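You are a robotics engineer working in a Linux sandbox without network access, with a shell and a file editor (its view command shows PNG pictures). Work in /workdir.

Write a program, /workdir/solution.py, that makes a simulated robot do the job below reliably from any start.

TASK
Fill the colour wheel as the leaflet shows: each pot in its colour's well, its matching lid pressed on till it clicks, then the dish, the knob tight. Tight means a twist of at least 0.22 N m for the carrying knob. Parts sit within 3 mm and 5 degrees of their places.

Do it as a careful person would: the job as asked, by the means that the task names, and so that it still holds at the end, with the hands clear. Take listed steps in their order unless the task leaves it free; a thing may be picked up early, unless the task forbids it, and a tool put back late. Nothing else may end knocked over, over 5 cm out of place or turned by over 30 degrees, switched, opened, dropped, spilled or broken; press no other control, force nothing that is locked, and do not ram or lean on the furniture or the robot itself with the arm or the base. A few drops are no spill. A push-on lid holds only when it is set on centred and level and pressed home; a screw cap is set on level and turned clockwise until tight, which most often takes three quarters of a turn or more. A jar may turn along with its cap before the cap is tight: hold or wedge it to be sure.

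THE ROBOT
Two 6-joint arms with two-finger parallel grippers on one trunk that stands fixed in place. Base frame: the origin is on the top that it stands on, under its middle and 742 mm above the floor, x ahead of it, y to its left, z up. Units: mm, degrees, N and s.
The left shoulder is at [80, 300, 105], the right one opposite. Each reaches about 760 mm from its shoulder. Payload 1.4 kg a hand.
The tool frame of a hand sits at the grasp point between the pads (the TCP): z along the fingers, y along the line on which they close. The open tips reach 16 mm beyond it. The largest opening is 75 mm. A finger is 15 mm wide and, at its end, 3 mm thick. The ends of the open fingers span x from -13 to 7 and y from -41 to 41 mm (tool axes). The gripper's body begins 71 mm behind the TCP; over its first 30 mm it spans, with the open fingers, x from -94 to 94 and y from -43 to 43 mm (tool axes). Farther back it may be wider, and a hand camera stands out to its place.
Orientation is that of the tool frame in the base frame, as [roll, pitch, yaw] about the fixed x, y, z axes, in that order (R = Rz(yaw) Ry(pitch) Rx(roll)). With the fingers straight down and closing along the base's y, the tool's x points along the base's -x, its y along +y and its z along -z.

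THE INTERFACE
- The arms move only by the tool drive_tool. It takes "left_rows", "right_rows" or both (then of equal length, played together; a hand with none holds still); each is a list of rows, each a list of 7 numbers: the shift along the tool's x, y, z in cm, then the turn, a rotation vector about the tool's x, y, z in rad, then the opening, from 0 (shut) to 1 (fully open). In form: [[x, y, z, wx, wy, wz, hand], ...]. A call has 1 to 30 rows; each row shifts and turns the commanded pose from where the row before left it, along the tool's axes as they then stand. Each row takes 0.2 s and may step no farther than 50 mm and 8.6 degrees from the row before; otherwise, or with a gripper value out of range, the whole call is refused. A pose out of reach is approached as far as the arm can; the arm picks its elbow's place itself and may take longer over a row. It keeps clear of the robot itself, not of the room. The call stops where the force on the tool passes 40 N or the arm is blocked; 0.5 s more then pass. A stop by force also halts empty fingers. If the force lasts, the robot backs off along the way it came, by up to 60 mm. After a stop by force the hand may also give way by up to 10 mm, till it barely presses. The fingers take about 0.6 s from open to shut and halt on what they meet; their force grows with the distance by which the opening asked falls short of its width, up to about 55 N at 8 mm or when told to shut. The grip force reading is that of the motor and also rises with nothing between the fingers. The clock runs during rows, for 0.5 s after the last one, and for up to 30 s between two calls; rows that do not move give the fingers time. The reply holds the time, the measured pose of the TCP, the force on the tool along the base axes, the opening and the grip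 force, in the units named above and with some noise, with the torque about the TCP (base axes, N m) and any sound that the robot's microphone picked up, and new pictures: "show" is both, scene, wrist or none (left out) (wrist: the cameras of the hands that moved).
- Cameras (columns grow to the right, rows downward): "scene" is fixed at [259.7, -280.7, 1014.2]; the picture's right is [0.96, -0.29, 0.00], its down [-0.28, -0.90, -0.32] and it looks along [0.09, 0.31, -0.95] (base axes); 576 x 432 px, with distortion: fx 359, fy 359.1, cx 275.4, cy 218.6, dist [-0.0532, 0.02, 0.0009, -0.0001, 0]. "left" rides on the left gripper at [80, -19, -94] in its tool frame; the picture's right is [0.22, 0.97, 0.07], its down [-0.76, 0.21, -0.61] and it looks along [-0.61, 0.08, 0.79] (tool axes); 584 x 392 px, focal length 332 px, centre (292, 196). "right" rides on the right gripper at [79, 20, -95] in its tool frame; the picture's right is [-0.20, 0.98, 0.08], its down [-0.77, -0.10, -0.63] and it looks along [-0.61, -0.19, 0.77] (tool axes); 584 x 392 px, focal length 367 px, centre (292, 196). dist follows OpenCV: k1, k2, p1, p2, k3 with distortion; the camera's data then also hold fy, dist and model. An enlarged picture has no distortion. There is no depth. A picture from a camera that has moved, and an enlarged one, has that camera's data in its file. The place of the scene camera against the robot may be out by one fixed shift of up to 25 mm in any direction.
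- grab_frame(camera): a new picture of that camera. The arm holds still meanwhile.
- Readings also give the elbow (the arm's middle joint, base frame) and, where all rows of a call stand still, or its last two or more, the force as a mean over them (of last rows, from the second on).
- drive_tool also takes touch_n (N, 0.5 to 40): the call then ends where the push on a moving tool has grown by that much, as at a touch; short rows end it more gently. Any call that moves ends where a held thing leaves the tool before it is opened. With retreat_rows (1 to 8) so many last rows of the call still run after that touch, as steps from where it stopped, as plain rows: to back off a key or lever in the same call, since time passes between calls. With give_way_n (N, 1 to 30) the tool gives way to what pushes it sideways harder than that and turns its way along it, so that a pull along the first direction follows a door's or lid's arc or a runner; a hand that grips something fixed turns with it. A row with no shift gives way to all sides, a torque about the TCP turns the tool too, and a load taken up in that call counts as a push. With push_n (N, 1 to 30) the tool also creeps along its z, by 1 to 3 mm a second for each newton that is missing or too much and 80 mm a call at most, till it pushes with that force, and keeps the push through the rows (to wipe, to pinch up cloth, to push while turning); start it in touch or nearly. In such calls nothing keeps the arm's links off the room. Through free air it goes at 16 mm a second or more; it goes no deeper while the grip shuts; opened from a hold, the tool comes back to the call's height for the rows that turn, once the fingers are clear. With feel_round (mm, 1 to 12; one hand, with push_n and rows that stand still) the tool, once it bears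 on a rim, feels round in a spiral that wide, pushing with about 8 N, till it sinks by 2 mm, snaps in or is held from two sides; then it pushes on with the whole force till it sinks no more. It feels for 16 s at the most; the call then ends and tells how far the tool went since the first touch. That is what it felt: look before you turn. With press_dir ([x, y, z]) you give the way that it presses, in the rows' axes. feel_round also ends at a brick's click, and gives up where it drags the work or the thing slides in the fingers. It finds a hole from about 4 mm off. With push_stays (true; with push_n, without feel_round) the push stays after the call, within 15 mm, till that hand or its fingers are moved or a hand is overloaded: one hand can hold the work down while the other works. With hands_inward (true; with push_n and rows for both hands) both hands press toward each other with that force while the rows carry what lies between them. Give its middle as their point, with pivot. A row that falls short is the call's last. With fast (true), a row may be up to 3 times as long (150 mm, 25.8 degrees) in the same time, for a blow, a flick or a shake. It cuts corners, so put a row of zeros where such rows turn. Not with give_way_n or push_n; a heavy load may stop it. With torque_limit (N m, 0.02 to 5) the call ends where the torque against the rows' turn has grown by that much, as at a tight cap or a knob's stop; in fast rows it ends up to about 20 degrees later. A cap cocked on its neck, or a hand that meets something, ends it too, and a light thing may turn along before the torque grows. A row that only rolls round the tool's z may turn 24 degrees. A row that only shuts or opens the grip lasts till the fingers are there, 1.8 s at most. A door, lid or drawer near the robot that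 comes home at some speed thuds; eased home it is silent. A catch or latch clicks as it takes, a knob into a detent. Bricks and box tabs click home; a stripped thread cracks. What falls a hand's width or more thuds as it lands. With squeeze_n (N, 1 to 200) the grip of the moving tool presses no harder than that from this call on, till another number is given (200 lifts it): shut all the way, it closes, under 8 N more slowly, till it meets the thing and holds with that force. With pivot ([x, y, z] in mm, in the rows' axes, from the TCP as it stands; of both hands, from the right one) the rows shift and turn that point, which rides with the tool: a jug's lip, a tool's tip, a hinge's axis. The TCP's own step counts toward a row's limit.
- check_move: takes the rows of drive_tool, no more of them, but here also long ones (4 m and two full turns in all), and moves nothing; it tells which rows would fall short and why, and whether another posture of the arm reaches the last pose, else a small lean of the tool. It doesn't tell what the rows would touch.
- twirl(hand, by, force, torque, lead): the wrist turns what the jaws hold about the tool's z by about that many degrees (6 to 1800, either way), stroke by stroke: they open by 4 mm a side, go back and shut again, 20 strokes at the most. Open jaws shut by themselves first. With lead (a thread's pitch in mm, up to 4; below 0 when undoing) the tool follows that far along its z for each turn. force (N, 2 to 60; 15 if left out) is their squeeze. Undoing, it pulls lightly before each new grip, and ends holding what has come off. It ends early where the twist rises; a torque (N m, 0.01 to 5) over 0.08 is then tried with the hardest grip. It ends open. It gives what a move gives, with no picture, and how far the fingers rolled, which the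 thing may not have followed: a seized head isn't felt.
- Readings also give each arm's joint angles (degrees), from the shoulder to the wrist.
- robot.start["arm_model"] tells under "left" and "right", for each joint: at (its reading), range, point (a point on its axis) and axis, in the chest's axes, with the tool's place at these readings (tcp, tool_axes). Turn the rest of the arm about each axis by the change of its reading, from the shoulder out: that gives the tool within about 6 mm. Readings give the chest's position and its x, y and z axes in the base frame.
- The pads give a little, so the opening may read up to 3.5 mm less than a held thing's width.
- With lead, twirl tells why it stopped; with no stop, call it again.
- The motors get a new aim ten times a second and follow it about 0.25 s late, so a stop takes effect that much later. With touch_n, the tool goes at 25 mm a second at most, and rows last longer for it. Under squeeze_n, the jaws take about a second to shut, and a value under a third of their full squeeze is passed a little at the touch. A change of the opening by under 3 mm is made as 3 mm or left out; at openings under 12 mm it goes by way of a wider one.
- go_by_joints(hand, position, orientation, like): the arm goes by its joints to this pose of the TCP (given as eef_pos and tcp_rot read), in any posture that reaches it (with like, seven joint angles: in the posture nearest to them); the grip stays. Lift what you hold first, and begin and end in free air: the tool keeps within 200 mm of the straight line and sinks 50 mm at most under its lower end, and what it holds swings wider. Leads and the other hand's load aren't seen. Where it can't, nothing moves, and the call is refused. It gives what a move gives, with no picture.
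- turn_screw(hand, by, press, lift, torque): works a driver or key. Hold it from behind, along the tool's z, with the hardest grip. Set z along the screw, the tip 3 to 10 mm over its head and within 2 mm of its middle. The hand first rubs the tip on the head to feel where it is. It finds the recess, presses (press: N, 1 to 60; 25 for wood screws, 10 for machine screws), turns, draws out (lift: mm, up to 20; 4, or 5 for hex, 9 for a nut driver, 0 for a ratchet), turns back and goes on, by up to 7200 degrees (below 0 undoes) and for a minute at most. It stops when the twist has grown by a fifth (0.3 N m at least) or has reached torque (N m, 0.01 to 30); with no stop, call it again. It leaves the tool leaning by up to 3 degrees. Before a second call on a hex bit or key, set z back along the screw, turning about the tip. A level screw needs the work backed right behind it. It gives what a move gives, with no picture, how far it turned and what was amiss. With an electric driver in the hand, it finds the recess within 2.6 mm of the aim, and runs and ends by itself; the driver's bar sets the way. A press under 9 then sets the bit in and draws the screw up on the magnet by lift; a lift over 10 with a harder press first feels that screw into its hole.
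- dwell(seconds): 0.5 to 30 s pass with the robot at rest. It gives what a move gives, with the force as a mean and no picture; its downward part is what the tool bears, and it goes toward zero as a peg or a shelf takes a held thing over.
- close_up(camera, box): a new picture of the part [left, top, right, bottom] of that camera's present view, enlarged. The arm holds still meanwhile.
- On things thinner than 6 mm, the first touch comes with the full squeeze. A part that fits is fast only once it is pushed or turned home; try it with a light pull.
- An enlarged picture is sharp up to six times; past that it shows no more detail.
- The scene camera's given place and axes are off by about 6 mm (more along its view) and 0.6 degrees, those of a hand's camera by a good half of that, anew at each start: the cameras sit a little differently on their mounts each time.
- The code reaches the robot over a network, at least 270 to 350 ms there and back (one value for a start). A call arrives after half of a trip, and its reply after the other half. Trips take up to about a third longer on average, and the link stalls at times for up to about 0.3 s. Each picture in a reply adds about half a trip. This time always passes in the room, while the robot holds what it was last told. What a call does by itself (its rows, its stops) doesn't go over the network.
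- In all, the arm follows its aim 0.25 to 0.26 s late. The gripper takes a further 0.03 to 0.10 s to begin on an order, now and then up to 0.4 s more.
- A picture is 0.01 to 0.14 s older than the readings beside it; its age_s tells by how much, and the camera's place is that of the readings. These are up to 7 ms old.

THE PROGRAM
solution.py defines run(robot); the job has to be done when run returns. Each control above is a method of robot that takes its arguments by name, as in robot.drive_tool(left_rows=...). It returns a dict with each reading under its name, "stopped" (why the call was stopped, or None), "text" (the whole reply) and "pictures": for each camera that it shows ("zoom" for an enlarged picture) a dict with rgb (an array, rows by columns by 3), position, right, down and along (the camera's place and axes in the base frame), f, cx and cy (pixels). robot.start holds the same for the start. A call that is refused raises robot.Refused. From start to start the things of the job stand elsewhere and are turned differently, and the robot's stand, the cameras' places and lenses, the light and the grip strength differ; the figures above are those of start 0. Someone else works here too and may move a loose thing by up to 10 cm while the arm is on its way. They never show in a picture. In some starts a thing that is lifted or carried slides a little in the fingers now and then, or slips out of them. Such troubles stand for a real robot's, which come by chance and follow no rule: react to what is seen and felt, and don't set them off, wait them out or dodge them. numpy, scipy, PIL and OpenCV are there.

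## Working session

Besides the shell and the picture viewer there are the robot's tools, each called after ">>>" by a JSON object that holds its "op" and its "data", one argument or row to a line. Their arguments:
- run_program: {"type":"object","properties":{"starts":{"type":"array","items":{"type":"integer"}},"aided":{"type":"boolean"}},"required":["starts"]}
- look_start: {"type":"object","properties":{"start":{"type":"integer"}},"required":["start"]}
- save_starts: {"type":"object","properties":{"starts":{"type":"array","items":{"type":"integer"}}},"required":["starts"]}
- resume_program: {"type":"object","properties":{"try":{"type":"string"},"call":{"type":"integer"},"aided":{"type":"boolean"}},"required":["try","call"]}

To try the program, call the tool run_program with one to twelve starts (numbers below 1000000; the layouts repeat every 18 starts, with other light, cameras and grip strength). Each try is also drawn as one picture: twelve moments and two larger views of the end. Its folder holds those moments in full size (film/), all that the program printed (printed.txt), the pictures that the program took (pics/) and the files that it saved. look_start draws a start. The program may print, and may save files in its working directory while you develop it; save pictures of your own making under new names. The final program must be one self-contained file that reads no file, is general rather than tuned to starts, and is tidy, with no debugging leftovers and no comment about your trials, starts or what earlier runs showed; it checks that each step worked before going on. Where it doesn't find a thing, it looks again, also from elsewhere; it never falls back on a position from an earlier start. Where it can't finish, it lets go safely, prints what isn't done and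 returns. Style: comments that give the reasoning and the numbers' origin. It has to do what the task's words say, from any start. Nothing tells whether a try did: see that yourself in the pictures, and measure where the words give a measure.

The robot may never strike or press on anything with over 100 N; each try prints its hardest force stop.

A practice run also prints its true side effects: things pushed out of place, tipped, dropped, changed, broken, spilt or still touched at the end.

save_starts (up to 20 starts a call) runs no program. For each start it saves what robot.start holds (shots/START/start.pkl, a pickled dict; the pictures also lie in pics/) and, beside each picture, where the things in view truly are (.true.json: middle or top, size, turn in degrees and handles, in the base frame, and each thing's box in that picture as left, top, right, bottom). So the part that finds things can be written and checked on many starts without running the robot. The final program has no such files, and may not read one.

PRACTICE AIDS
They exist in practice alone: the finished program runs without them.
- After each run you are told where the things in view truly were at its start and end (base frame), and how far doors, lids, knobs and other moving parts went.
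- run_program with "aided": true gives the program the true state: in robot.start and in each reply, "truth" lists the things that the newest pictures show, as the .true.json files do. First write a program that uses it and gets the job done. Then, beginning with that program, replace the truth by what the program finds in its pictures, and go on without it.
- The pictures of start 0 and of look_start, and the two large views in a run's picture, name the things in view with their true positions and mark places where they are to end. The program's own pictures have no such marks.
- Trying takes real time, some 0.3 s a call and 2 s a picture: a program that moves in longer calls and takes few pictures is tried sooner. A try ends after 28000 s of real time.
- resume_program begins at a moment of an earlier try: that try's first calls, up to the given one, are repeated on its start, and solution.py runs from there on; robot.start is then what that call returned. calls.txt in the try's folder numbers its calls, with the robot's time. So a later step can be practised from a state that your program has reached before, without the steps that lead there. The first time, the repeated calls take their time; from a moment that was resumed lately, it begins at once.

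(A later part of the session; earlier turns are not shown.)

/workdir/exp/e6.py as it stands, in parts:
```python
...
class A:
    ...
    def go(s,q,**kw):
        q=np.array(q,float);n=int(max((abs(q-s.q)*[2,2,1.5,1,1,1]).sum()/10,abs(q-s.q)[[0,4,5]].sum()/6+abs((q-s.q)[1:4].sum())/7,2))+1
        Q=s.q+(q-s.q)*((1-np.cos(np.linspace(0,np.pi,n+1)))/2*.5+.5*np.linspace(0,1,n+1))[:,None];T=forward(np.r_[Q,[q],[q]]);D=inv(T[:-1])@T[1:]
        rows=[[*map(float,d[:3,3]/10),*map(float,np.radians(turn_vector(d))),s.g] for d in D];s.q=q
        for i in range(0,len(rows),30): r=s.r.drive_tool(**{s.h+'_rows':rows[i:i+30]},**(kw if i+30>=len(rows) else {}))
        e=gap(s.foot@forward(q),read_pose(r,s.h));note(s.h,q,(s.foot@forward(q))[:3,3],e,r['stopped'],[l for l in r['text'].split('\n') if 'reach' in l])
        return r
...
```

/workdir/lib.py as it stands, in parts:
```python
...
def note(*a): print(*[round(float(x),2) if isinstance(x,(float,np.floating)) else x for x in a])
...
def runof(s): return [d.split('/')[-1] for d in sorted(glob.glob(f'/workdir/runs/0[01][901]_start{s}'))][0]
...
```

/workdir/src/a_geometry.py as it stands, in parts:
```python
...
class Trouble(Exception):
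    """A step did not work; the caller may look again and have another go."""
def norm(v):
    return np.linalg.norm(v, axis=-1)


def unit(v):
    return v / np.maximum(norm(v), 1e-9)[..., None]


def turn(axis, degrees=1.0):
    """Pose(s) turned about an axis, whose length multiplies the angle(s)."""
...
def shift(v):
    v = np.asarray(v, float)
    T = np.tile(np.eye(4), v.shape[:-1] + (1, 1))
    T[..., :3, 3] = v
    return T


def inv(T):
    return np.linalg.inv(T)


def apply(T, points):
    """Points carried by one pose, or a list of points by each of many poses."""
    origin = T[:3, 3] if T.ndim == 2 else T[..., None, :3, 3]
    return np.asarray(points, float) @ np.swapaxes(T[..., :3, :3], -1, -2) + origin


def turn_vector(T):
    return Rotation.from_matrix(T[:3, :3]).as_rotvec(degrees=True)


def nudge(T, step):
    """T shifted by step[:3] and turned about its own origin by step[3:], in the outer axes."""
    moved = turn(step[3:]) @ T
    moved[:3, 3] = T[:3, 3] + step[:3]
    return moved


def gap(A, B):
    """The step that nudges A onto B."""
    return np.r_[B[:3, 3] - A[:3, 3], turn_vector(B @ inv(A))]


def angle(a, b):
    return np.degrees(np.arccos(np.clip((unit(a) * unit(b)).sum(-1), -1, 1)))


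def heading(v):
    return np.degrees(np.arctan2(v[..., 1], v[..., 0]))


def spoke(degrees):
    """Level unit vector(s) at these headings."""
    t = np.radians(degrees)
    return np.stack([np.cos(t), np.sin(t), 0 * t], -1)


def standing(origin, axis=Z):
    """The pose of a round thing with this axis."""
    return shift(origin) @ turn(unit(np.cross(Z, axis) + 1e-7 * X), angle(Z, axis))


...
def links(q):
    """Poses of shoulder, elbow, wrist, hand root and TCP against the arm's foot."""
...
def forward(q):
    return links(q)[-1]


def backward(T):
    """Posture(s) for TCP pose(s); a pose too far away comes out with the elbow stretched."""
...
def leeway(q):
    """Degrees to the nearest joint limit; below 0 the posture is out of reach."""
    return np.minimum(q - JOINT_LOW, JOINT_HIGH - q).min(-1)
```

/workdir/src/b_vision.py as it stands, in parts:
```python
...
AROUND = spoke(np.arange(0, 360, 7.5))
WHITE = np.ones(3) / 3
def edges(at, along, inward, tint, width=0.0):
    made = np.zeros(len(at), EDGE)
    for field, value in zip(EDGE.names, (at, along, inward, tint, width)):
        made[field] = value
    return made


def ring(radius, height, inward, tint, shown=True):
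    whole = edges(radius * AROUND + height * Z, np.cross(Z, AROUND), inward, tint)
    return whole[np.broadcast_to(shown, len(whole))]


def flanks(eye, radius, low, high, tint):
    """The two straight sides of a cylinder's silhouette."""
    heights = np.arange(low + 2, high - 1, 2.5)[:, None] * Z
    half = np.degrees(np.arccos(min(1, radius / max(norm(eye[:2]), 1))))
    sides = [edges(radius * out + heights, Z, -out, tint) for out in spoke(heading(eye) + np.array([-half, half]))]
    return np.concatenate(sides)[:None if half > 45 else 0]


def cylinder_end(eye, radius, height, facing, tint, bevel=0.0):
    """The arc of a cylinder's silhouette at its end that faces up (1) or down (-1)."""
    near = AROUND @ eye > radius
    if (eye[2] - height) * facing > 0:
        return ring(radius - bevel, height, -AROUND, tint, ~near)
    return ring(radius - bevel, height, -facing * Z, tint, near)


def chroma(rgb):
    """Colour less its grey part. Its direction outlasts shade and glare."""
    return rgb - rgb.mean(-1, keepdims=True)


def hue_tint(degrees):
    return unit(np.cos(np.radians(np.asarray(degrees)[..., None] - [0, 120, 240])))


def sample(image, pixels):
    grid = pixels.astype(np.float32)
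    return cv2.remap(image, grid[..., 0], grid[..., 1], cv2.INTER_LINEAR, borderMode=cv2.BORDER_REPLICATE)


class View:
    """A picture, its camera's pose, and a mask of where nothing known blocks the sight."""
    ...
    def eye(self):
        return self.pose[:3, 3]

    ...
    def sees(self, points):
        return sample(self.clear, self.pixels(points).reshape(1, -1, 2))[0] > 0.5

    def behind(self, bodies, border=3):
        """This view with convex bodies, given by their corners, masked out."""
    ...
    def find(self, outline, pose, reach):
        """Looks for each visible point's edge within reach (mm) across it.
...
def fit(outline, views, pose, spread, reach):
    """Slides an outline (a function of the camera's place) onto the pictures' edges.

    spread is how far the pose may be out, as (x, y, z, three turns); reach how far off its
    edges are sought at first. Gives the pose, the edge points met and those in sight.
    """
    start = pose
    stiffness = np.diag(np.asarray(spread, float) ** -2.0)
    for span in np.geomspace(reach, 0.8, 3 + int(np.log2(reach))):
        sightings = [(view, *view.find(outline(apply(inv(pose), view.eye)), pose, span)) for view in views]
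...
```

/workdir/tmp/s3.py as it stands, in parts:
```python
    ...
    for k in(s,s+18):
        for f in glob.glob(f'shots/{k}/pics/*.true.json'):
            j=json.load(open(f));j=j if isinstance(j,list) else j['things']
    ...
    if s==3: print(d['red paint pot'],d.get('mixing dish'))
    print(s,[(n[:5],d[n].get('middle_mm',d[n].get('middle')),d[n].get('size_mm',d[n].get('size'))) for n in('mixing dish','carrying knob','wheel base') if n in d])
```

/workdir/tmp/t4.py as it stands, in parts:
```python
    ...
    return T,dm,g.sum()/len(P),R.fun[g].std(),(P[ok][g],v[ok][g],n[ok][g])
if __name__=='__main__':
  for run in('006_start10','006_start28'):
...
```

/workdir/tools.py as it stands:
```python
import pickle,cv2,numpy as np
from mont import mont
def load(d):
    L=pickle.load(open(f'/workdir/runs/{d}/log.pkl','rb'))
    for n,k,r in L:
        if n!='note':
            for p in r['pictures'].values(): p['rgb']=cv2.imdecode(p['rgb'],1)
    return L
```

View /workdir/tmp/a.png

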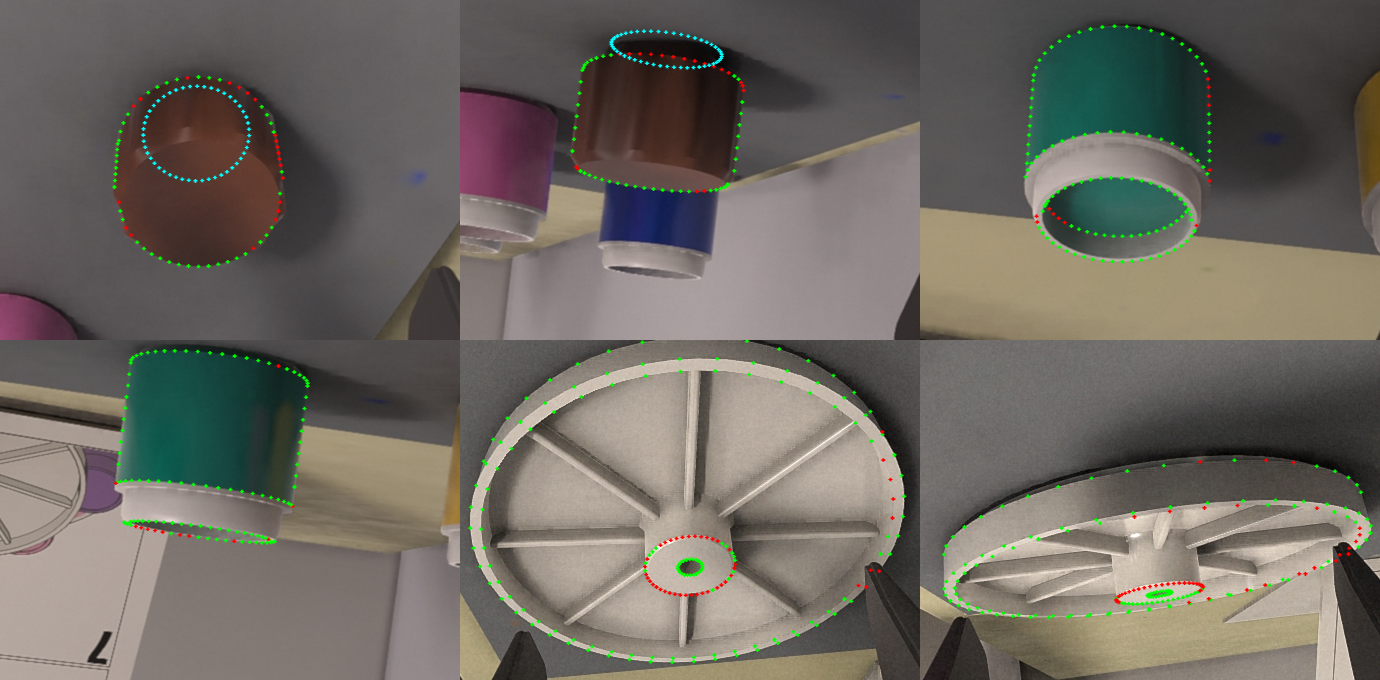

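```bash
cd /workdir && cat > src/c_things.py <<'E'
# ---------------------------------------------------------------------------
# The things. Their sizes were measured in close-up pictures; a kit is larger or smaller
# as a whole by a few percent. Each pose lies in the middle of the thing's underside.
# ---------------------------------------------------------------------------

# In the leaflet's order, which runs clockwise round the wheel.
COLOURS = ("red", "orange", "yellow", "green", "teal", "blue", "purple", "pink")
TINTS = hue_tint([352, 22, 47, 115, 172, 228, 275, 328])
BROWN = hue_tint(16)


def plan_grid(xs, ys, height):
    return np.stack(np.meshgrid(xs, ys, [height], indexing="ij"), -1)[:, :, 0].astype(float)


class Thing:
    SOLIDS = []  # (radius, foot, top) of the cylinders that it is made of; the first is gripped
    GRIP = 0.0  # how far above its underside the fingertips end

    def __init__(self, name, tint=WHITE, base=None, seat=(0, 0, 0)):
        self.name, self.tint = name, tint
        self.base, self.seat = base, np.array(seat, float)  # what it goes onto, and where on that
        self.scale = 1.0
        self.pose = None  # None while it is lost or held
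        self.home = False

    def outline(self, eye):
        outline = np.concatenate(self.sketch(eye / self.scale))
        outline["at"] *= self.scale
        return outline

    @property
    def solids(self):
        return np.array(self.SOLIDS) * self.scale

    @property
    def width(self):
        return 2 * self.solids[0, 0]

    @property
    def radius(self):
        return self.solids[:, 0].max()

    @property
    def height(self):
        return self.solids[:, 2].max()

    @property
    def place(self):
        """The pose that it is to end in."""
        return self.base.pose @ shift(self.seat * self.scale)

    def middle(self, pose=None):
        return apply(self.pose if pose is None else pose, self.height / 2 * Z)

    def bodies(self, pose=None):
        rims = [np.r_[radius * AROUND + low * Z, radius * AROUND + high * Z] for radius, low, high in self.solids]
        return [apply(self.pose if pose is None else pose, rim) for rim in rims]

    def likeness(self, view):
        """How much each pixel looks like it. Neighbouring colours lie 24 degrees of hue apart."""
        hues = view.hues()
        return norm(hues) * np.clip((20 - angle(hues, self.tint)) / 10, 0, 1)


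class Pot(Thing):
    SOLIDS = [(19.9, 0, 31), (17.7, 31, 37)]
    GRIP = 16.0  # its well is 12 deep

    def sketch(self, eye):
        parts = [cylinder_end(eye, 19.9, 1.5, -1, self.tint), flanks(eye, 19.9, 1.5, 28, self.tint),
                 ring(20, 29, -Z, self.tint, AROUND @ eye > 25), cylinder_end(eye, 17.2, 37, 1, WHITE)]
        if eye[2] > 45:
            # The paint lies 6 below the mouth, whose near rim hides a part of it.
            paint = 15.9 * AROUND + 31 * Z
            at_mouth = paint + (eye - paint) * 6 / (eye[2] - 31)
            parts += [ring(15.9, 31, -AROUND, self.tint, norm(at_mouth[:, :2]) < 15.5),
                      ring(15.9, 37, -AROUND, self.tint - WHITE / 2, AROUND @ eye > 15.9)]
        return parts


class Lid(Thing):
    SOLIDS = [(21.3, 0, 12.6)]
    GRIP = 2.5

    def sketch(self, eye):
        return [cylinder_end(eye, 21.3, 0, -1, self.tint), flanks(eye, 21.3, 0, 11.8, self.tint),
                cylinder_end(eye, 21.3, 11.8, 1, self.tint)]


class Dish(Thing):
    SOLIDS = [(15.3, 0, 23.4), (75, 0, 15.8)]
    GRIP = 13.0  # above the ribs

    def sketch(self, eye):
        parts = [cylinder_end(eye, 74, 4, -1, WHITE)]
        if eye[2] > 30:
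            parts += [ring(75, 15.8, -AROUND, WHITE), ring(71.5, 15.8, AROUND, WHITE), ring(4.35, 23.4, AROUND, WHITE)[::2]]
        return parts

    def likeness(self, view):
        """White is pale and, in any light, much brighter than the mat."""
        light = view.rgb.min(-1)
        return view.clear * np.clip((light - 100) / 50, 0, 1) * (norm(chroma(view.rgb)) < 0.15 * light)


class Knob(Thing):
    SOLIDS = [(17.8, 6, 27.4), (12, 0, 6)]
    GRIP = 9.0

    def sketch(self, eye):
        parts = [cylinder_end(eye, 17.3, 6.5, -1, self.tint), flanks(eye, 17.5, 6, 26, self.tint),
                 cylinder_end(eye, 16.4, 27.4, 1, self.tint)]
        if eye[2] > 40:
            # Its top catches more light than its side.
            parts.append(ring(16.4, 27.4, -AROUND, WHITE, AROUND @ eye > 25))
        return parts

    def likeness(self, view):
        """Brown is a dark, dull orange."""
        rgb = cv2.GaussianBlur(view.rgb, (0, 0), 1.2)
        strength = norm(chroma(rgb)) / (rgb.max(-1) + 15)
        dull = np.clip((strength - 0.12) / 0.08, 0, 1) * np.clip((160 - rgb.max(-1)) / 40, 0, 1)
        return view.clear * dull * np.clip((22 - angle(chroma(rgb), BROWN)) / 10, 0, 1)


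class Wheel(Thing):
    FACE, WELL_FLOOR, COLLAR, STUD = 26.7, 14.7, 67.7, 100.3
    WELLS = 81.5 * spoke(-45 * np.arange(8))
    SOLIDS = [(111, 0, FACE), (17, FACE, COLLAR), (5, COLLAR, STUD)]

    def sketch(self, eye):
        parts = []
        for k, tint in enumerate(TINTS):
            well = ring(21.3, self.FACE, AROUND, tint)[::2]
            well["at"] += self.WELLS[k]
            border, rim = spoke(22.5 - 45 * k), spoke(np.arange(-18, 19, 3) - 45 * k)
            line = np.arange(32, 105, 5)[:, None] * border + self.FACE * Z
            parts += [well, edges(line, border, np.cross(Z, border), unit(tint + TINTS[k - 1]), 2.0),
                      edges(108.4 * rim + self.FACE * Z, np.cross(Z, rim), -rim, tint)]
        return parts

    def spot(self, view, around, extent, turns):
        """Matches the sectors' hues in a plan of the picture; gives the best pose near around."""
        wide, near = np.arange(-extent - 108, extent + 109, 4), np.arange(-108, 109, 4)
        hues = sample(view.hues(), view.pixels(apply(around, plan_grid(wide, wide, self.FACE))))
        face = plan_grid(near, near, 0)
        matches = []
        for yaw in turns:
            sector = np.round((yaw - heading(face)) / 45).astype(int) % 8
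            in_well = norm(face - apply(turn(Z, yaw), self.WELLS)[sector]) < 21
            painted = (norm(face) > 25) & (norm(face) < 107) & ~in_well
            pattern = painted[..., None] * (TINTS[sector] - TINTS.mean(0))
            likeness = cv2.matchTemplate(hues, pattern.astype(np.float32), cv2.TM_CCORR)
            i, j = np.unravel_index(likeness.argmax(), likeness.shape)
            matches.append((likeness.max(), 4 * i - extent, 4 * j - extent, yaw))
        _, x, y, yaw = max(matches)
        return around @ shift([x, y, 0]) @ turn(Z, yaw)


E
python3 - <<'E'
s=open('src/b_vision.py').read()
s=s.replace("facing, tint, bevel=0.0)","facing, tint)").replace("radius - bevel","radius")
open('src/b_vision.py','w').write(s)
E
cat > src/d_arm.py <<'E'
# ---------------------------------------------------------------------------
# An arm. Its readings are degrees and millimetres out, so it carries its own corrections,
# which Scene.calibrate finds from pictures of the wheel.
# ---------------------------------------------------------------------------

WIDEST = 75.0
# Friction holds each joint this many degrees behind its command.
STICTION = np.array([0.07, 0.18, 0.15, 0.5, 0.5, 0.55])
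# Folded back over its own foot, out of the other arm's way.
PARKED = np.array([0.0, -25, 100, 78, 0, 0])
# A finger is a wedge with its front edge at x = 7: (z, x of the back edge, thickness).
FINGER = np.array([(16, -2, 3), (8, -13, 4.5), (-2, -23, 6.5), (-13, -33, 10), (-26, -48, 15), (-36, -63, 20), (-48, -92, 26)])
# The point of the pads that goes on a thing's axis: 4.5 short of the tip, mid-wedge.
PAD = np.array([0, 0, 11.5])


def finger_corners(width):
    """The corners of both fingers and of the rail that carries them, in the tool frame."""
    corners = np.array([(x, width / 2 + y, z) for z, back, thick in FINGER for x in (back, 7) for y in (0, thick)])
    rail = np.array([(x, y, z) for x in (-92, 9) for y in (-66, 66) for z in (-80, -50)])
    return corners, corners * [1, -1, 1], rail


def hand_balls(width, camera):
    """Balls (x, y, z, radius) that fill the hand. Those far from the tips have 4 mm to spare."""
    balls = [(x, side * (width + thick) / 2, z - 1.5, thick / 2)
             for (z, back, thick), count in zip(FINGER, (2, 3, 4, 4, 4, 4, 5))
             for x in np.linspace(back + thick / 2, 7 - thick / 2, count) for side in (-1, 1)]
    balls += [(x, y, -69, 21) for x in (-80, -55, -30, -5) for y in (-31, 0, 31)]
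    balls += [(-44, 0, -110, 38), (-44, 0, -166, 52), (-78, 0, -94, 24)]
    housing = apply(camera, -12 * Z)
    balls += [(*housing, 24), (45, housing[1], -113, 16), (15, housing[1], -116, 16)]
    return np.array(balls)


def camera_pose(picture):
    pose = shift(picture["position"])
    pose[:3, :3] = Rotation.from_matrix(np.c_[picture["right"], picture["down"], picture["along"]]).as_matrix()
    return pose


class Arm:
    def __init__(self, robot, side):
        self.robot, self.side = robot, side
        self.mount = shift([*robot.start["arm_model"][side]["point"][0][:2], 0])
        self.foot = self.mount
        self.offsets = np.zeros(6)
        self.lag = np.zeros(6)
        self.balance = np.ones(3)
        self.opening = WIDEST
        self.load = self.hold = None  # the held thing and its pose in the tool frame
        self.read(robot.start)
        self.camera = self.bracket = inv(self.tool) @ camera_pose(robot.start["pictures"][side])

    def read(self, reply):
        pose = shift(reply[self.side + "_eef_pos"])
        pose[:3, :3] = Rotation.from_euler("xyz", reply[self.side + "_tcp_rot"], degrees=True).as_matrix()
        self.q = backward(inv(self.mount) @ pose)
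        self.width = reply[self.side + "_width"]
        self.force = np.array(reply.get(self.side + "_mean force", reply[self.side + "_ft_force"]))
        return reply

    def pose(self, q):
        return self.foot @ forward(q + self.offsets)

    def posture(self, pose):
        return backward(inv(self.foot) @ pose) - self.offsets

    @property
    def tool(self):
        return self.pose(self.q)

    def balls(self, q, width=None):
        """Centres and radii of balls that fill the hand, the wrist and the elbow."""
        _, elbow, wrist, _, tool = (self.foot @ link for link in links(q + self.offsets))
        hand = hand_balls(self.width if width is None else width, self.camera)
        joints = [elbow[..., None, :3, 3] * (1 - k) + wrist[..., None, :3, 3] * k for k in (0, 0.35, 0.7, 1)]
        return np.concatenate([apply(tool, hand[:, :3]), *joints], -2), np.r_[hand[:, 3], [50] * 4]

    def view(self, picture):
        view = View(picture, self.tool @ self.camera, self.balance)
        view = view.behind([apply(self.tool, corners) for corners in finger_corners(self.width)], 6)
        view.arm, view.q = self, self.q
        return view

    def look(self):
        return self.view(self.read(self.robot.grab_frame(camera=self.side))["pictures"][self.side])

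    def play(self, postures, **options):
        """Drives through these postures, one a row. Gives the last reply."""
        aims, before = [self.q + self.lag], self.q
        for q in postures:
            # Leading each joint by its friction makes a long move end within about 2 mm.
            self.lag = np.clip(self.lag + 0.1 * (q - before), -STICTION, STICTION)
            aims.append(q + self.lag)
            before = q
        poses = forward(aims)
        rows = [np.r_[step[:3, 3] / 10, np.radians(turn_vector(step)), self.opening / WIDEST].tolist()
                for step in inv(poses[:-1]) @ poses[1:]]
        for first in range(0, len(rows), 30):
            reply = self.read(self.robot.drive_tool(**{self.side + "_rows": rows[first:first + 30]}, **options))
            if reply["stopped"]:
                note("   stopped", reply["stopped"][:110])
                break
        return reply

    def line(self, *poses, pace=8.0, rest=0, **options):
        """Goes straight through these poses, by pace mm a row, and rests for some rows."""
        path = []
        for start, end in zip((self.tool, *poses), poses):
            step = gap(start, end)
            count = int(max(norm(step[:3]) / pace, norm(step[3:]) / 4)) + 1
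            path += [nudge(start, step * (k + 1) / count) for k in range(count)]
        postures = self.posture(np.array(path + path[-1:] * rest))
        if leeway(postures).min() < min(-2.5, leeway(self.q) - 0.5):
            raise Trouble("a pose is out of reach")
        return self.play(postures, **options)

    def shift_by(self, step, **options):
        """A fine move by the three big joints alone, since the wrist sticks most."""
        slopes = 10 * (self.pose(self.q + 0.1 * np.eye(6)[:3])[:, :3, 3] - self.tool[:3, 3])
        turns = np.linalg.solve(slopes @ slopes.T + 0.05 * np.eye(3), slopes @ step)
        return self.play([self.q + np.r_[turns, 0, 0, 0] * share for share in (0.5, 1, 1)], **options)

    def settle(self, point, within):
        for _ in range(4):
            if norm(point - self.tool[:3, 3]) > within:
                self.shift_by(0.85 * (point - self.tool[:3, 3]))

    def fingers(self, opening, **options):
        self.opening = min(opening, WIDEST)
        return self.play([self.q] * 2, **options)


E
cat > src/e_scene.py <<'E'
# ---------------------------------------------------------------------------
# The scene. Its origin is where the wheel first stands, on top of the mat.
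# ---------------------------------------------------------------------------

TABLE = -11.3  # the mat's thickness


def box_distance(beyond):
    """Signed distance to a box, from how far a point lies beyond each pair of its sides."""
    return norm(np.maximum(beyond, 0)) + np.minimum(beyond.max(-1), 0)


def cylinder_distance(points, radius, low, high):
    heights = points[..., 2]
    return box_distance(np.stack([np.hypot(points[..., 0], points[..., 1]) - radius, np.maximum(low - heights, heights - high)], -1))


def convincing(met, seen):
    """The share of an outline that met edges, marked down where little of it was in sight."""
    return met / (seen + 12)


class Scene:
    def __init__(self, arms):
        self.arms = arms
        self.wheel = wheel = Wheel("wheel")
        self.pots = [Pot(f"{colour} pot", tint, wheel, well + Wheel.WELL_FLOOR * Z)
                     for colour, tint, well in zip(COLOURS, TINTS, Wheel.WELLS)]
        self.lids = [Lid(f"{colour} lid", pot.tint, pot, 31 * Z) for colour, pot in zip(COLOURS, self.pots)]
        self.dish = Dish("dish", WHITE, wheel, Wheel.COLLAR * Z)
        self.knob = Knob("knob", BROWN - 0.45 * WHITE, wheel, (Wheel.COLLAR + 23.4) * Z)
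        self.parts = [*self.pots, *self.lids, self.dish, self.knob]
        self.sightings = []
        self.mat = np.eye(4)
        self.mat_half = np.array([180.0, 370])
        self.wall = 400.0

    def standing_about(self, but=()):
        return [thing for thing in (self.wheel, *self.parts) if thing.pose is not None and thing not in but]

    def unblocked(self, view, thing, pose):
        """The view with whatever stands between the camera and this thing masked out."""
        if thing is self.wheel:
            return view.behind(thing.bodies(pose)[1:] + [body for other in self.standing_about([thing]) for body in other.bodies()])
        distance = norm(thing.middle(pose) - view.eye)
        bodies = [body for other in self.standing_about([thing]) for body in other.bodies()
                  if norm(body.mean(0) - view.eye) < distance]
        disc, *post = self.wheel.bodies()
        if norm((pose - self.wheel.pose)[:2, 3]) < self.wheel.radius:
            bodies = [body for body in bodies if not np.array_equal(body, disc)]
        return view.behind(bodies, 2)

    # --- Calibration ---

    def sight_wheel(self, view, extent, turns=(0,)):
        """The wheel's pose as this view has it, sought within extent of the known one, or None."""
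        pose = self.wheel.spot(view, self.wheel.pose, extent, turns)
        pose, met, seen = fit(self.wheel.outline, [self.unblocked(view, self.wheel, pose)], pose, [20] * 3 + [5] * 3, 10)
        return pose if met > 100 and convincing(met, seen) > 0.6 else None

    def add_sighting(self, view, pose):
        outline = self.wheel.outline(view.eye)[::2]
        at, pixels, normal, found = self.unblocked(view, self.wheel, pose).find(outline, pose, 0.8)
        good = found & (norm(pixels - view.pixels(apply(pose, at))) < 1)
        self.sightings.append((view, at[good] / self.wheel.scale, pixels[good], normal[good]))

    def calibrate(self, stand):
        """Fits the joints' offsets, the feet, the cameras' seats and the kit's size to the sightings.

        stand is a first guess at the robot's base frame.
        """
        arm_doubt = np.r_[0.1, [2.5] * 5, [6] * 3, [1.5] * 3, [2.5] * 3, [0.35] * 3]
        doubt = np.r_[0.03, [40] * 3, 1, 1, 8, arm_doubt, arm_doubt]

        def misses(guess):
            values = guess * doubt
            for thing in (self.wheel, *self.parts):
                thing.scale = 1 + values[0]
            for arm, (offsets, foot, camera) in zip(self.arms, values[7:].reshape(2, 3, 6)):
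                arm.offsets, arm.camera = offsets, nudge(arm.bracket, camera)
                arm.foot = nudge(nudge(stand, values[1:7]) @ arm.mount, foot)
                views = [sighting[0] for sighting in self.sightings if sighting[0].arm is arm]
                for view, tool in zip(views, arm.pose(np.array([view.q for view in views] + [arm.q]))):
                    view.pose = tool @ arm.camera
            # A picture's edges share the joints' play, so each counts as if it were 8 px out.
            return np.concatenate([guess] + [((view.pixels(at * self.wheel.scale) - pixels) * normal).sum(1) / 8
                                             for view, at, pixels, normal in self.sightings])

        left = misses(least_squares(misses, 0 * doubt, ftol=1e-4).x)
        return 8 * left[len(doubt):].std()

    def learn_colours(self):
        """Takes each camera's colour cast from the wheel's white middle, and the hues from its sectors."""
        def colour(views, points):
            points = (points + Wheel.FACE * Z) * self.wheel.scale
            views = [self.unblocked(view, self.wheel, self.wheel.pose) for view in views]
            return np.median(np.concatenate([sample(view.rgb, view.pixels(points)[None])[0][view.sees(points)] for view in views]), 0)

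        views = [sighting[0] for sighting in self.sightings]
        for arm in self.arms:
            own = [view for view in views if view.arm is arm]
            white = colour(own, 21 * AROUND)
            arm.balance = white.mean() / white
            for view in own:
                view.rgb *= arm.balance
        for pot, lid, well in zip(self.pots, self.lids, Wheel.WELLS):
            pot.tint = lid.tint = unit(chroma(colour(views, 0.6 * well + 6 * AROUND)))

    # --- The mat and the wall ---

    def measure_room(self, views):
        """Finds the mat's sides, where dark turns to light, and the foot of the wall on the left."""
        views = [view.behind(self.wheel.bodies()) for view in views]
        ranges = np.arange(120, 560, 1.5)

        def steps(yaw, half_length, height):
            """The mean step in log colour across each line that lies square to this heading."""
            points = apply(turn(Z, yaw), plan_grid(ranges, np.arange(-half_length, half_length, 8), height))
            total, count = 0, 0
            for view in views:
                pixels = view.pixels(points)
                shade = np.log(sample(view.rgb, pixels) + 10)
                good = (sample(view.clear, pixels) > 0.9) & (norm(points - view.eye) < 480)
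                good = good[4:] & good[:-4]
                total = total + (np.clip(shade[4:] - shade[:-4], -0.3, 0.3) * good[..., None]).sum(1)
                count = count + good.sum(1)
            return np.pad(total / (count[:, None] + 10), ((2, 2), (0, 0)))

        def first_peak(strength, least):
            peaks = (strength == maximum_filter1d(strength, 9)) & (strength > max(least, 0.5 * strength.max()))
            return (ranges[peaks][0], strength[peaks][0]) if peaks.any() else (np.nan, 0)

        def sides(yaw):
            return np.array([first_peak(steps(yaw + 90 * k, (330, 150)[k % 2], 0)[:, 0], 0.06) for k in range(4)])

        yaw = max(np.arange(-16, 17, 2), key=lambda yaw: sides(yaw)[:, 1].sum())
        yaw = max(yaw + np.arange(-1.5, 2, 0.5), key=lambda yaw: sides(yaw)[:, 1].sum())
        far, left, near, right = sides(yaw)[:, 0]
        if np.isnan([far, left, near, right]).any():
            raise Trouble("the mat's edges were not found")
        self.mat = turn(Z, yaw) @ shift([(far - near) / 2, (left - right) / 2, 0])
        self.mat_half = np.array([far + near, left + right]) / 2
        wall, _ = first_peak(abs(steps(yaw + 90, 200, TABLE)).max(1) * (ranges > left + 22), 0.04)
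        # A wall that doesn't show is taken to begin right behind the mat.
        self.wall = self.mat_half[1] + np.nan_to_num(wall - left, nan=20)
        note("room", yaw, self.mat[:2, 3], self.mat_half, self.wall, sides(yaw)[:, 1].round(2))

    def off_mat(self, points):
        return box_distance(abs(apply(inv(self.mat), points)[..., :2]) - self.mat_half)

    # --- Finding loose things ---

    def rests(self, thing, spot):
        """The ways that a thing can rest about this spot, as (pose, spread, handicap)."""
        beyond = self.off_mat(spot)
        outward = unit(np.array([self.off_mat(spot + way) - beyond for way in np.eye(3)]))
        floors = [0.0] * int(beyond < 15) + [TABLE] * int(beyond > thing.radius - 15)
        if norm(spot[:2] - self.wheel.pose[:2, 3]) < self.wheel.radius:
            floors = [Wheel.FACE * thing.scale]

        def posed(height, axis):
            return standing(np.r_[spot[:2], height], axis) @ shift(-thing.height / 2 * Z)

        ways = [(posed(floor + thing.height / 2, Z), [15, 15, 1, 0.5, 0.5, 1], 0) for floor in floors]
        if -12 < beyond < thing.radius + 20:
            # Over the mat's edge it leans by 17 to 29 degrees, with its rim on the table.
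            ways.append((posed(TABLE + 0.37 * thing.radius + 0.46 * thing.height, Z + 0.4 * outward), [15, 15, 2, 5, 5, 1], 0.02))
        if isinstance(thing, (Pot, Knob)):
            ways += [(posed(floor + thing.radius, axis), [15, 15, 2, 4, 4, 30], 0.06) for floor in floors for axis in AROUND[::6]]
        return ways

    def readings(self, thing, views, spot):
        """Fits of each way to rest at this spot, as (merit, pose)."""
        about = shift(spot * [1, 1, 0])
        views = [self.unblocked(view, thing, about) for view in views if view.sees(spot + thing.radius * AROUND).mean() > 0.5]
        views = sorted(views, key=lambda view: norm(view.eye - spot))[:3]
        for pose, spread, handicap in self.rests(thing, spot) if views else ():
            pose, met, seen = fit(thing.outline, views, pose, spread, 12)
            yield convincing(met, seen) - handicap, pose

    def spots(self, thing, views):
        """The likeliest places of a thing, from a plan of where the pictures show its colour."""
        far, side = self.mat_half + 30
        grid = apply(self.mat, plan_grid(np.arange(-far - 200, far, 4), np.arange(-side - 60, side + 60, 4), 14))
        total, count = 0, 0.3
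        for view in views:
            view = view.behind(self.wheel.bodies())
            pixels = view.pixels(grid)
            steep = np.clip((65 - angle(view.eye - grid, Z)) / 25, 0, 1)
            total = total + steep * sample(thing.likeness(view).astype(np.float32), pixels)
            count = count + steep * sample(view.clear, pixels)
        plan = total / count
        blobs = cv2.GaussianBlur(plan, (0, 0), thing.radius / 8) - cv2.GaussianBlur(plan, (0, 0), thing.radius / 3)
        peaks = (blobs == cv2.dilate(blobs, np.ones((11, 11)))) & (blobs > 0.08)
        return grid[peaks][np.argsort(-blobs[peaks])[:5]]

    def identify(self, things, views):
        """Gives those of these things that show in the views their poses, the surest first."""
        found = [(merit, pose, thing) for thing in things for spot in self.spots(thing, views)
                 for merit, pose in self.readings(thing, views, spot)]
        for merit, pose, thing in sorted(found, key=lambda reading: -reading[0]):
            taken = any(norm(other.middle() - thing.middle(pose)) < 0.6 * (other.radius + thing.radius)
                        for other in self.standing_about([self.wheel]))
            if merit > 0.45 and thing.pose is None and not taken:
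                thing.pose = pose
                thing.merit = merit
        return found


E
cat > tmp/s5.py <<'E'
from lib import *
import json
def truth(s):
    d={}
    for k in(s+18,s):
        for f in glob.glob(f'shots/{k}/pics/*.true.json'):
            j=json.load(open(f));j=j if isinstance(j,list) else j['things']
            for t in j: d[t['name'].replace('paint ','').replace('pot lid','lid').replace('mixing ','').replace('carrying ','')]=t
    return d
class R: pass
def calib(s):
    L=load(runof(s));rb=R();rb.start=L[0][2];arms=[Arm(rb,h) for h in('left','right')];S=Scene(arms);S.wheel.pose=np.eye(4);stand=shift([-430,-30,-6]);first=True;extra=[];t0=time.time()
    for a in arms: a.foot=stand@a.mount
    for a in arms:
        rs=[r for n,k,r in L[1:] if n=='drive_tool' and a.side in r['pictures']]
        for r in rs[:5]:
            a.read(r);v=a.view(r['pictures'][a.side]);T=S.sight_wheel(v,200 if first else 80,range(0,360,5) if first else(0,))
            if T is None: print('miss',a.side);continue
            if first: stand=inv(shift(T[:3,3])@turn(Z,heading(T[:3,0])))@stand
            first=False;S.add_sighting(v,T);e=S.calibrate(stand)
        extra+=[(a,r) for r in rs[5:]]
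    S.learn_colours();V=[x[0] for x in S.sightings];F=[]
    for i,(a,r) in enumerate(extra): a.read(r);(V if i%6<3 else F).append(a.view(r['pictures'][a.side]))
    print(s,'rms',round(e,2),'scale',round(S.wheel.scale*150,1),truth(s)['dish']['size'][0],[gap(a.bracket,a.camera)[:3].round(1) for a in arms],[a.balance for a in arms],round(time.time()-t0))
    return S,V,F
if __name__=='__main__':
  for s in map(int,sys.argv[1:]):
    S,V,F=calib(s)
    try: S.measure_room(V)
    except Trouble as e: print(e)
    for a in S.arms: a.robot=None
    pickle.dump((S,V,F),open(f'tmp/c{s}.pkl','wb'))
E
rm tmp/00*.pkl; (./py tmp/s5.py 0 1 2 3 4 5 6 7 8 > tmp/o1 2>&1 & ./py tmp/s5.py 9 10 11 12 13 14 15 16 17 > tmp/o2 2>&1; wait); cat tmp/o1 tmp/o2 | sed 's/array//g'
```

```text
0 rms 0.66 scale 153.0 151.0 [([ 2. ,  0.9, -1.4]), ([-3.3,  1.4,  2.2])] [([0.89, 1.  , 1.14], dtype=float32), ([0.99, 0.95, 1.07], dtype=float32)] 2
room 0.0 [-6.   21.75] [195.   368.25] 404.25 [0.23 0.24 0.09 0.07]
1 rms 0.71 scale 152.3 154.0 [([-0.4,  0.2, -0.3]), ([-0.7, -2.3,  0.3])] [([0.93, 0.98, 1.1 ], dtype=float32), ([0.94, 1.02, 1.06], dtype=float32)] 2
room 0.0 [-1.5  7.5] [186. 393.] 417.0 [0.17 0.15 0.16 0.15]
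2 rms 0.43 scale 141.4 145.0 [([ 3.1, -1.4, -0. ]), ([-0.4,  1.6,  0.4])] [([0.94, 0.98, 1.08], dtype=float32), ([0.96, 0.97, 1.08], dtype=float32)] 2
room 0.5 [-3.26 29.97] [178.5 357. ] 381.0 [0.25 0.14 0.1  0.07]
3 rms 1.35 scale 154.2 150.0 [([1.3, 0.4, 2.6]), ([-3.6, -1.3, -1.6])] [([0.95, 0.95, 1.12], dtype=float32), ([0.91, 0.97, 1.14], dtype=float32)] 2
room 0.5 [2.22 3.02] [189.75 394.5 ] 429.0 [0.18 0.21 0.08 0.06]
4 rms 0.62 scale 147.6 148.0 [([ 0.8,  0.5, -1.2]), ([-4.3,  1.1, -0.5])] [([0.88, 0.98, 1.18], dtype=float32), ([0.94, 0.98, 1.1 ], dtype=float32)] 2
room -0.5 [-0.73  2.26] [185.25 374.25] 413.25 [0.23 0.25 0.18 0.25]
5 rms 0.84 scale 146.9 145.0 [([-0.3,  2.6,  0.5]), ([1.9, 0.1, 0.4])] [([0.91, 1.  , 1.11], dtype=float32), ([0.85, 1.04, 1.16], dtype=float32)] 2
room -0.5 [-0.7   5.26] [183.75 389.25] 420.75 [0.24 0.18 0.19 0.23]
6 rms 0.5 scale 149.9 152.0 [([-0.4,  1.6,  0.8]), ([-0.3, -0.9, -1.4])] [([0.97, 0.97, 1.06], dtype=float32), ([0.9 , 1.02, 1.1 ], dtype=float32)] 2
room 0.0 [0.75 0.75] [177.75 387.75] 420.75 [0.2  0.11 0.08 0.21]
7 rms 0.73 scale 147.9 147.0 [([-4.9,  3.7, -0.1]), ([4.7, 2.5, 0.2])] [([0.95, 1.03, 1.03], dtype=float32), ([0.91, 1.  , 1.11], dtype=float32)] 2
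room 0.0 [-0.75  0.  ] [189.75 376.5 ] 418.5 [0.21 0.21 0.15 0.11]
8 rms 0.69 scale 152.5 152.0 [([-1.5,  1. , -0.2]), ([0.7, 1.6, 0.5])] [([0.9 , 1.03, 1.09], dtype=float32), ([0.93, 0.99, 1.1 ], dtype=float32)] 2
room 0.5 [-2.99 -0.78] [192.   399.75] 423.75 [0.25 0.23 0.2  0.17]
9 rms 0.66 scale 145.1 145.0 [([ 1.2,  3.4, -1.6]), ([0.2, 2.6, 1.2])] [([0.93, 0.99, 1.1 ], dtype=float32), ([0.94, 1.04, 1.03], dtype=float32)] 2
room 0.0 [-6.  6.] [190.5 375. ] 417.0 [0.16 0.14 0.11 0.12]
10 rms 1.87 scale 146.9 147.0 [([ 5.1,  0.1, -2.2]), ([-1.9,  0.6,  4.6])] [([0.9 , 1.  , 1.13], dtype=float32), ([0.87, 0.99, 1.18], dtype=float32)] 2
room 0.5 [-6.03  2.95] [192. 390.] 415.5 [0.18 0.2  0.16 0.19]
11 rms 0.56 scale 147.3 144.0 [([-0.1, -1.2, -0.6]), ([-1.3, -1.6, -0. ])] [([0.91, 0.99, 1.13], dtype=float32), ([0.95, 0.97, 1.09], dtype=float32)] 2
room 0.5 [-3.06  6.72] [181.5  389.25] 416.25 [0.21 0.11 0.1  0.19]
12 rms 0.71 scale 144.6 146.0 [([ 2.4,  0.5, -1.7]), ([-0.6, -5.6,  1. ])] [([0.94, 1.  , 1.06], dtype=float32), ([0.94, 0.99, 1.08], dtype=float32)] 2
room 0.5 [-2.99 -0.78] [180.   374.25] 414.75 [0.2  0.19 0.17 0.17]
13 rms 0.61 scale 152.4 153.0 [([-0.1, -1.7,  0.6]), ([-0.5, -1.2, -0.3])] [([0.9 , 0.98, 1.15], dtype=float32), ([0.92, 0.97, 1.14], dtype=float32)] 2
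room -0.5 [-2.96  4.53] [177. 381.] 420.0 [0.18 0.14 0.1  0.22]
miss left
miss left
miss left
miss right
14 rms 0.58 scale 143.9 144.0 [([-0.5,  0.2,  0. ]), ([ 0.9,  1.3, -0.6])] [([0.9 , 1.04, 1.08], dtype=float32), ([0.93, 0.97, 1.11], dtype=float32)] 1
room 2.0 [  -5.99 -129.29] [189.  259.5] 285.0 [0.15 0.06 0.12 0.15]
15 rms 0.57 scale 153.8 153.0 [([-1.2, -0.9,  1.7]), ([2. , 0.7, 0.2])] [([0.94, 1.  , 1.07], dtype=float32), ([0.9 , 1.02, 1.11], dtype=float32)] 2
room 0.0 [-2.25  0.75] [180.75 378.75] 420.75 [0.19 0.25 0.16 0.11]
16 rms 1.18 scale 149.8 149.0 [([ 6.5, -0.5, -2.8]), ([-1.7, -0.3,  6.3])] [([0.92, 1.  , 1.09], dtype=float32), ([0.96, 0.99, 1.05], dtype=float32)] 2
room -5.0 [36.55 13.36] [218.25 415.5 ] 435.5 [0.14 0.13 0.06 0.12]
17 rms 0.94 scale 150.9 149.0 [([6.2, 2.5, 0.2]), ([-0.1, -1.6,  4.7])] [([0.98, 0.98, 1.04], dtype=float32), ([0.96, 0.98, 1.08], dtype=float32)] 2
room 0.0 [-0.75  4.5 ] [186.75 372.  ] 414.0 [0.19 0.24 0.23 0.16]
```

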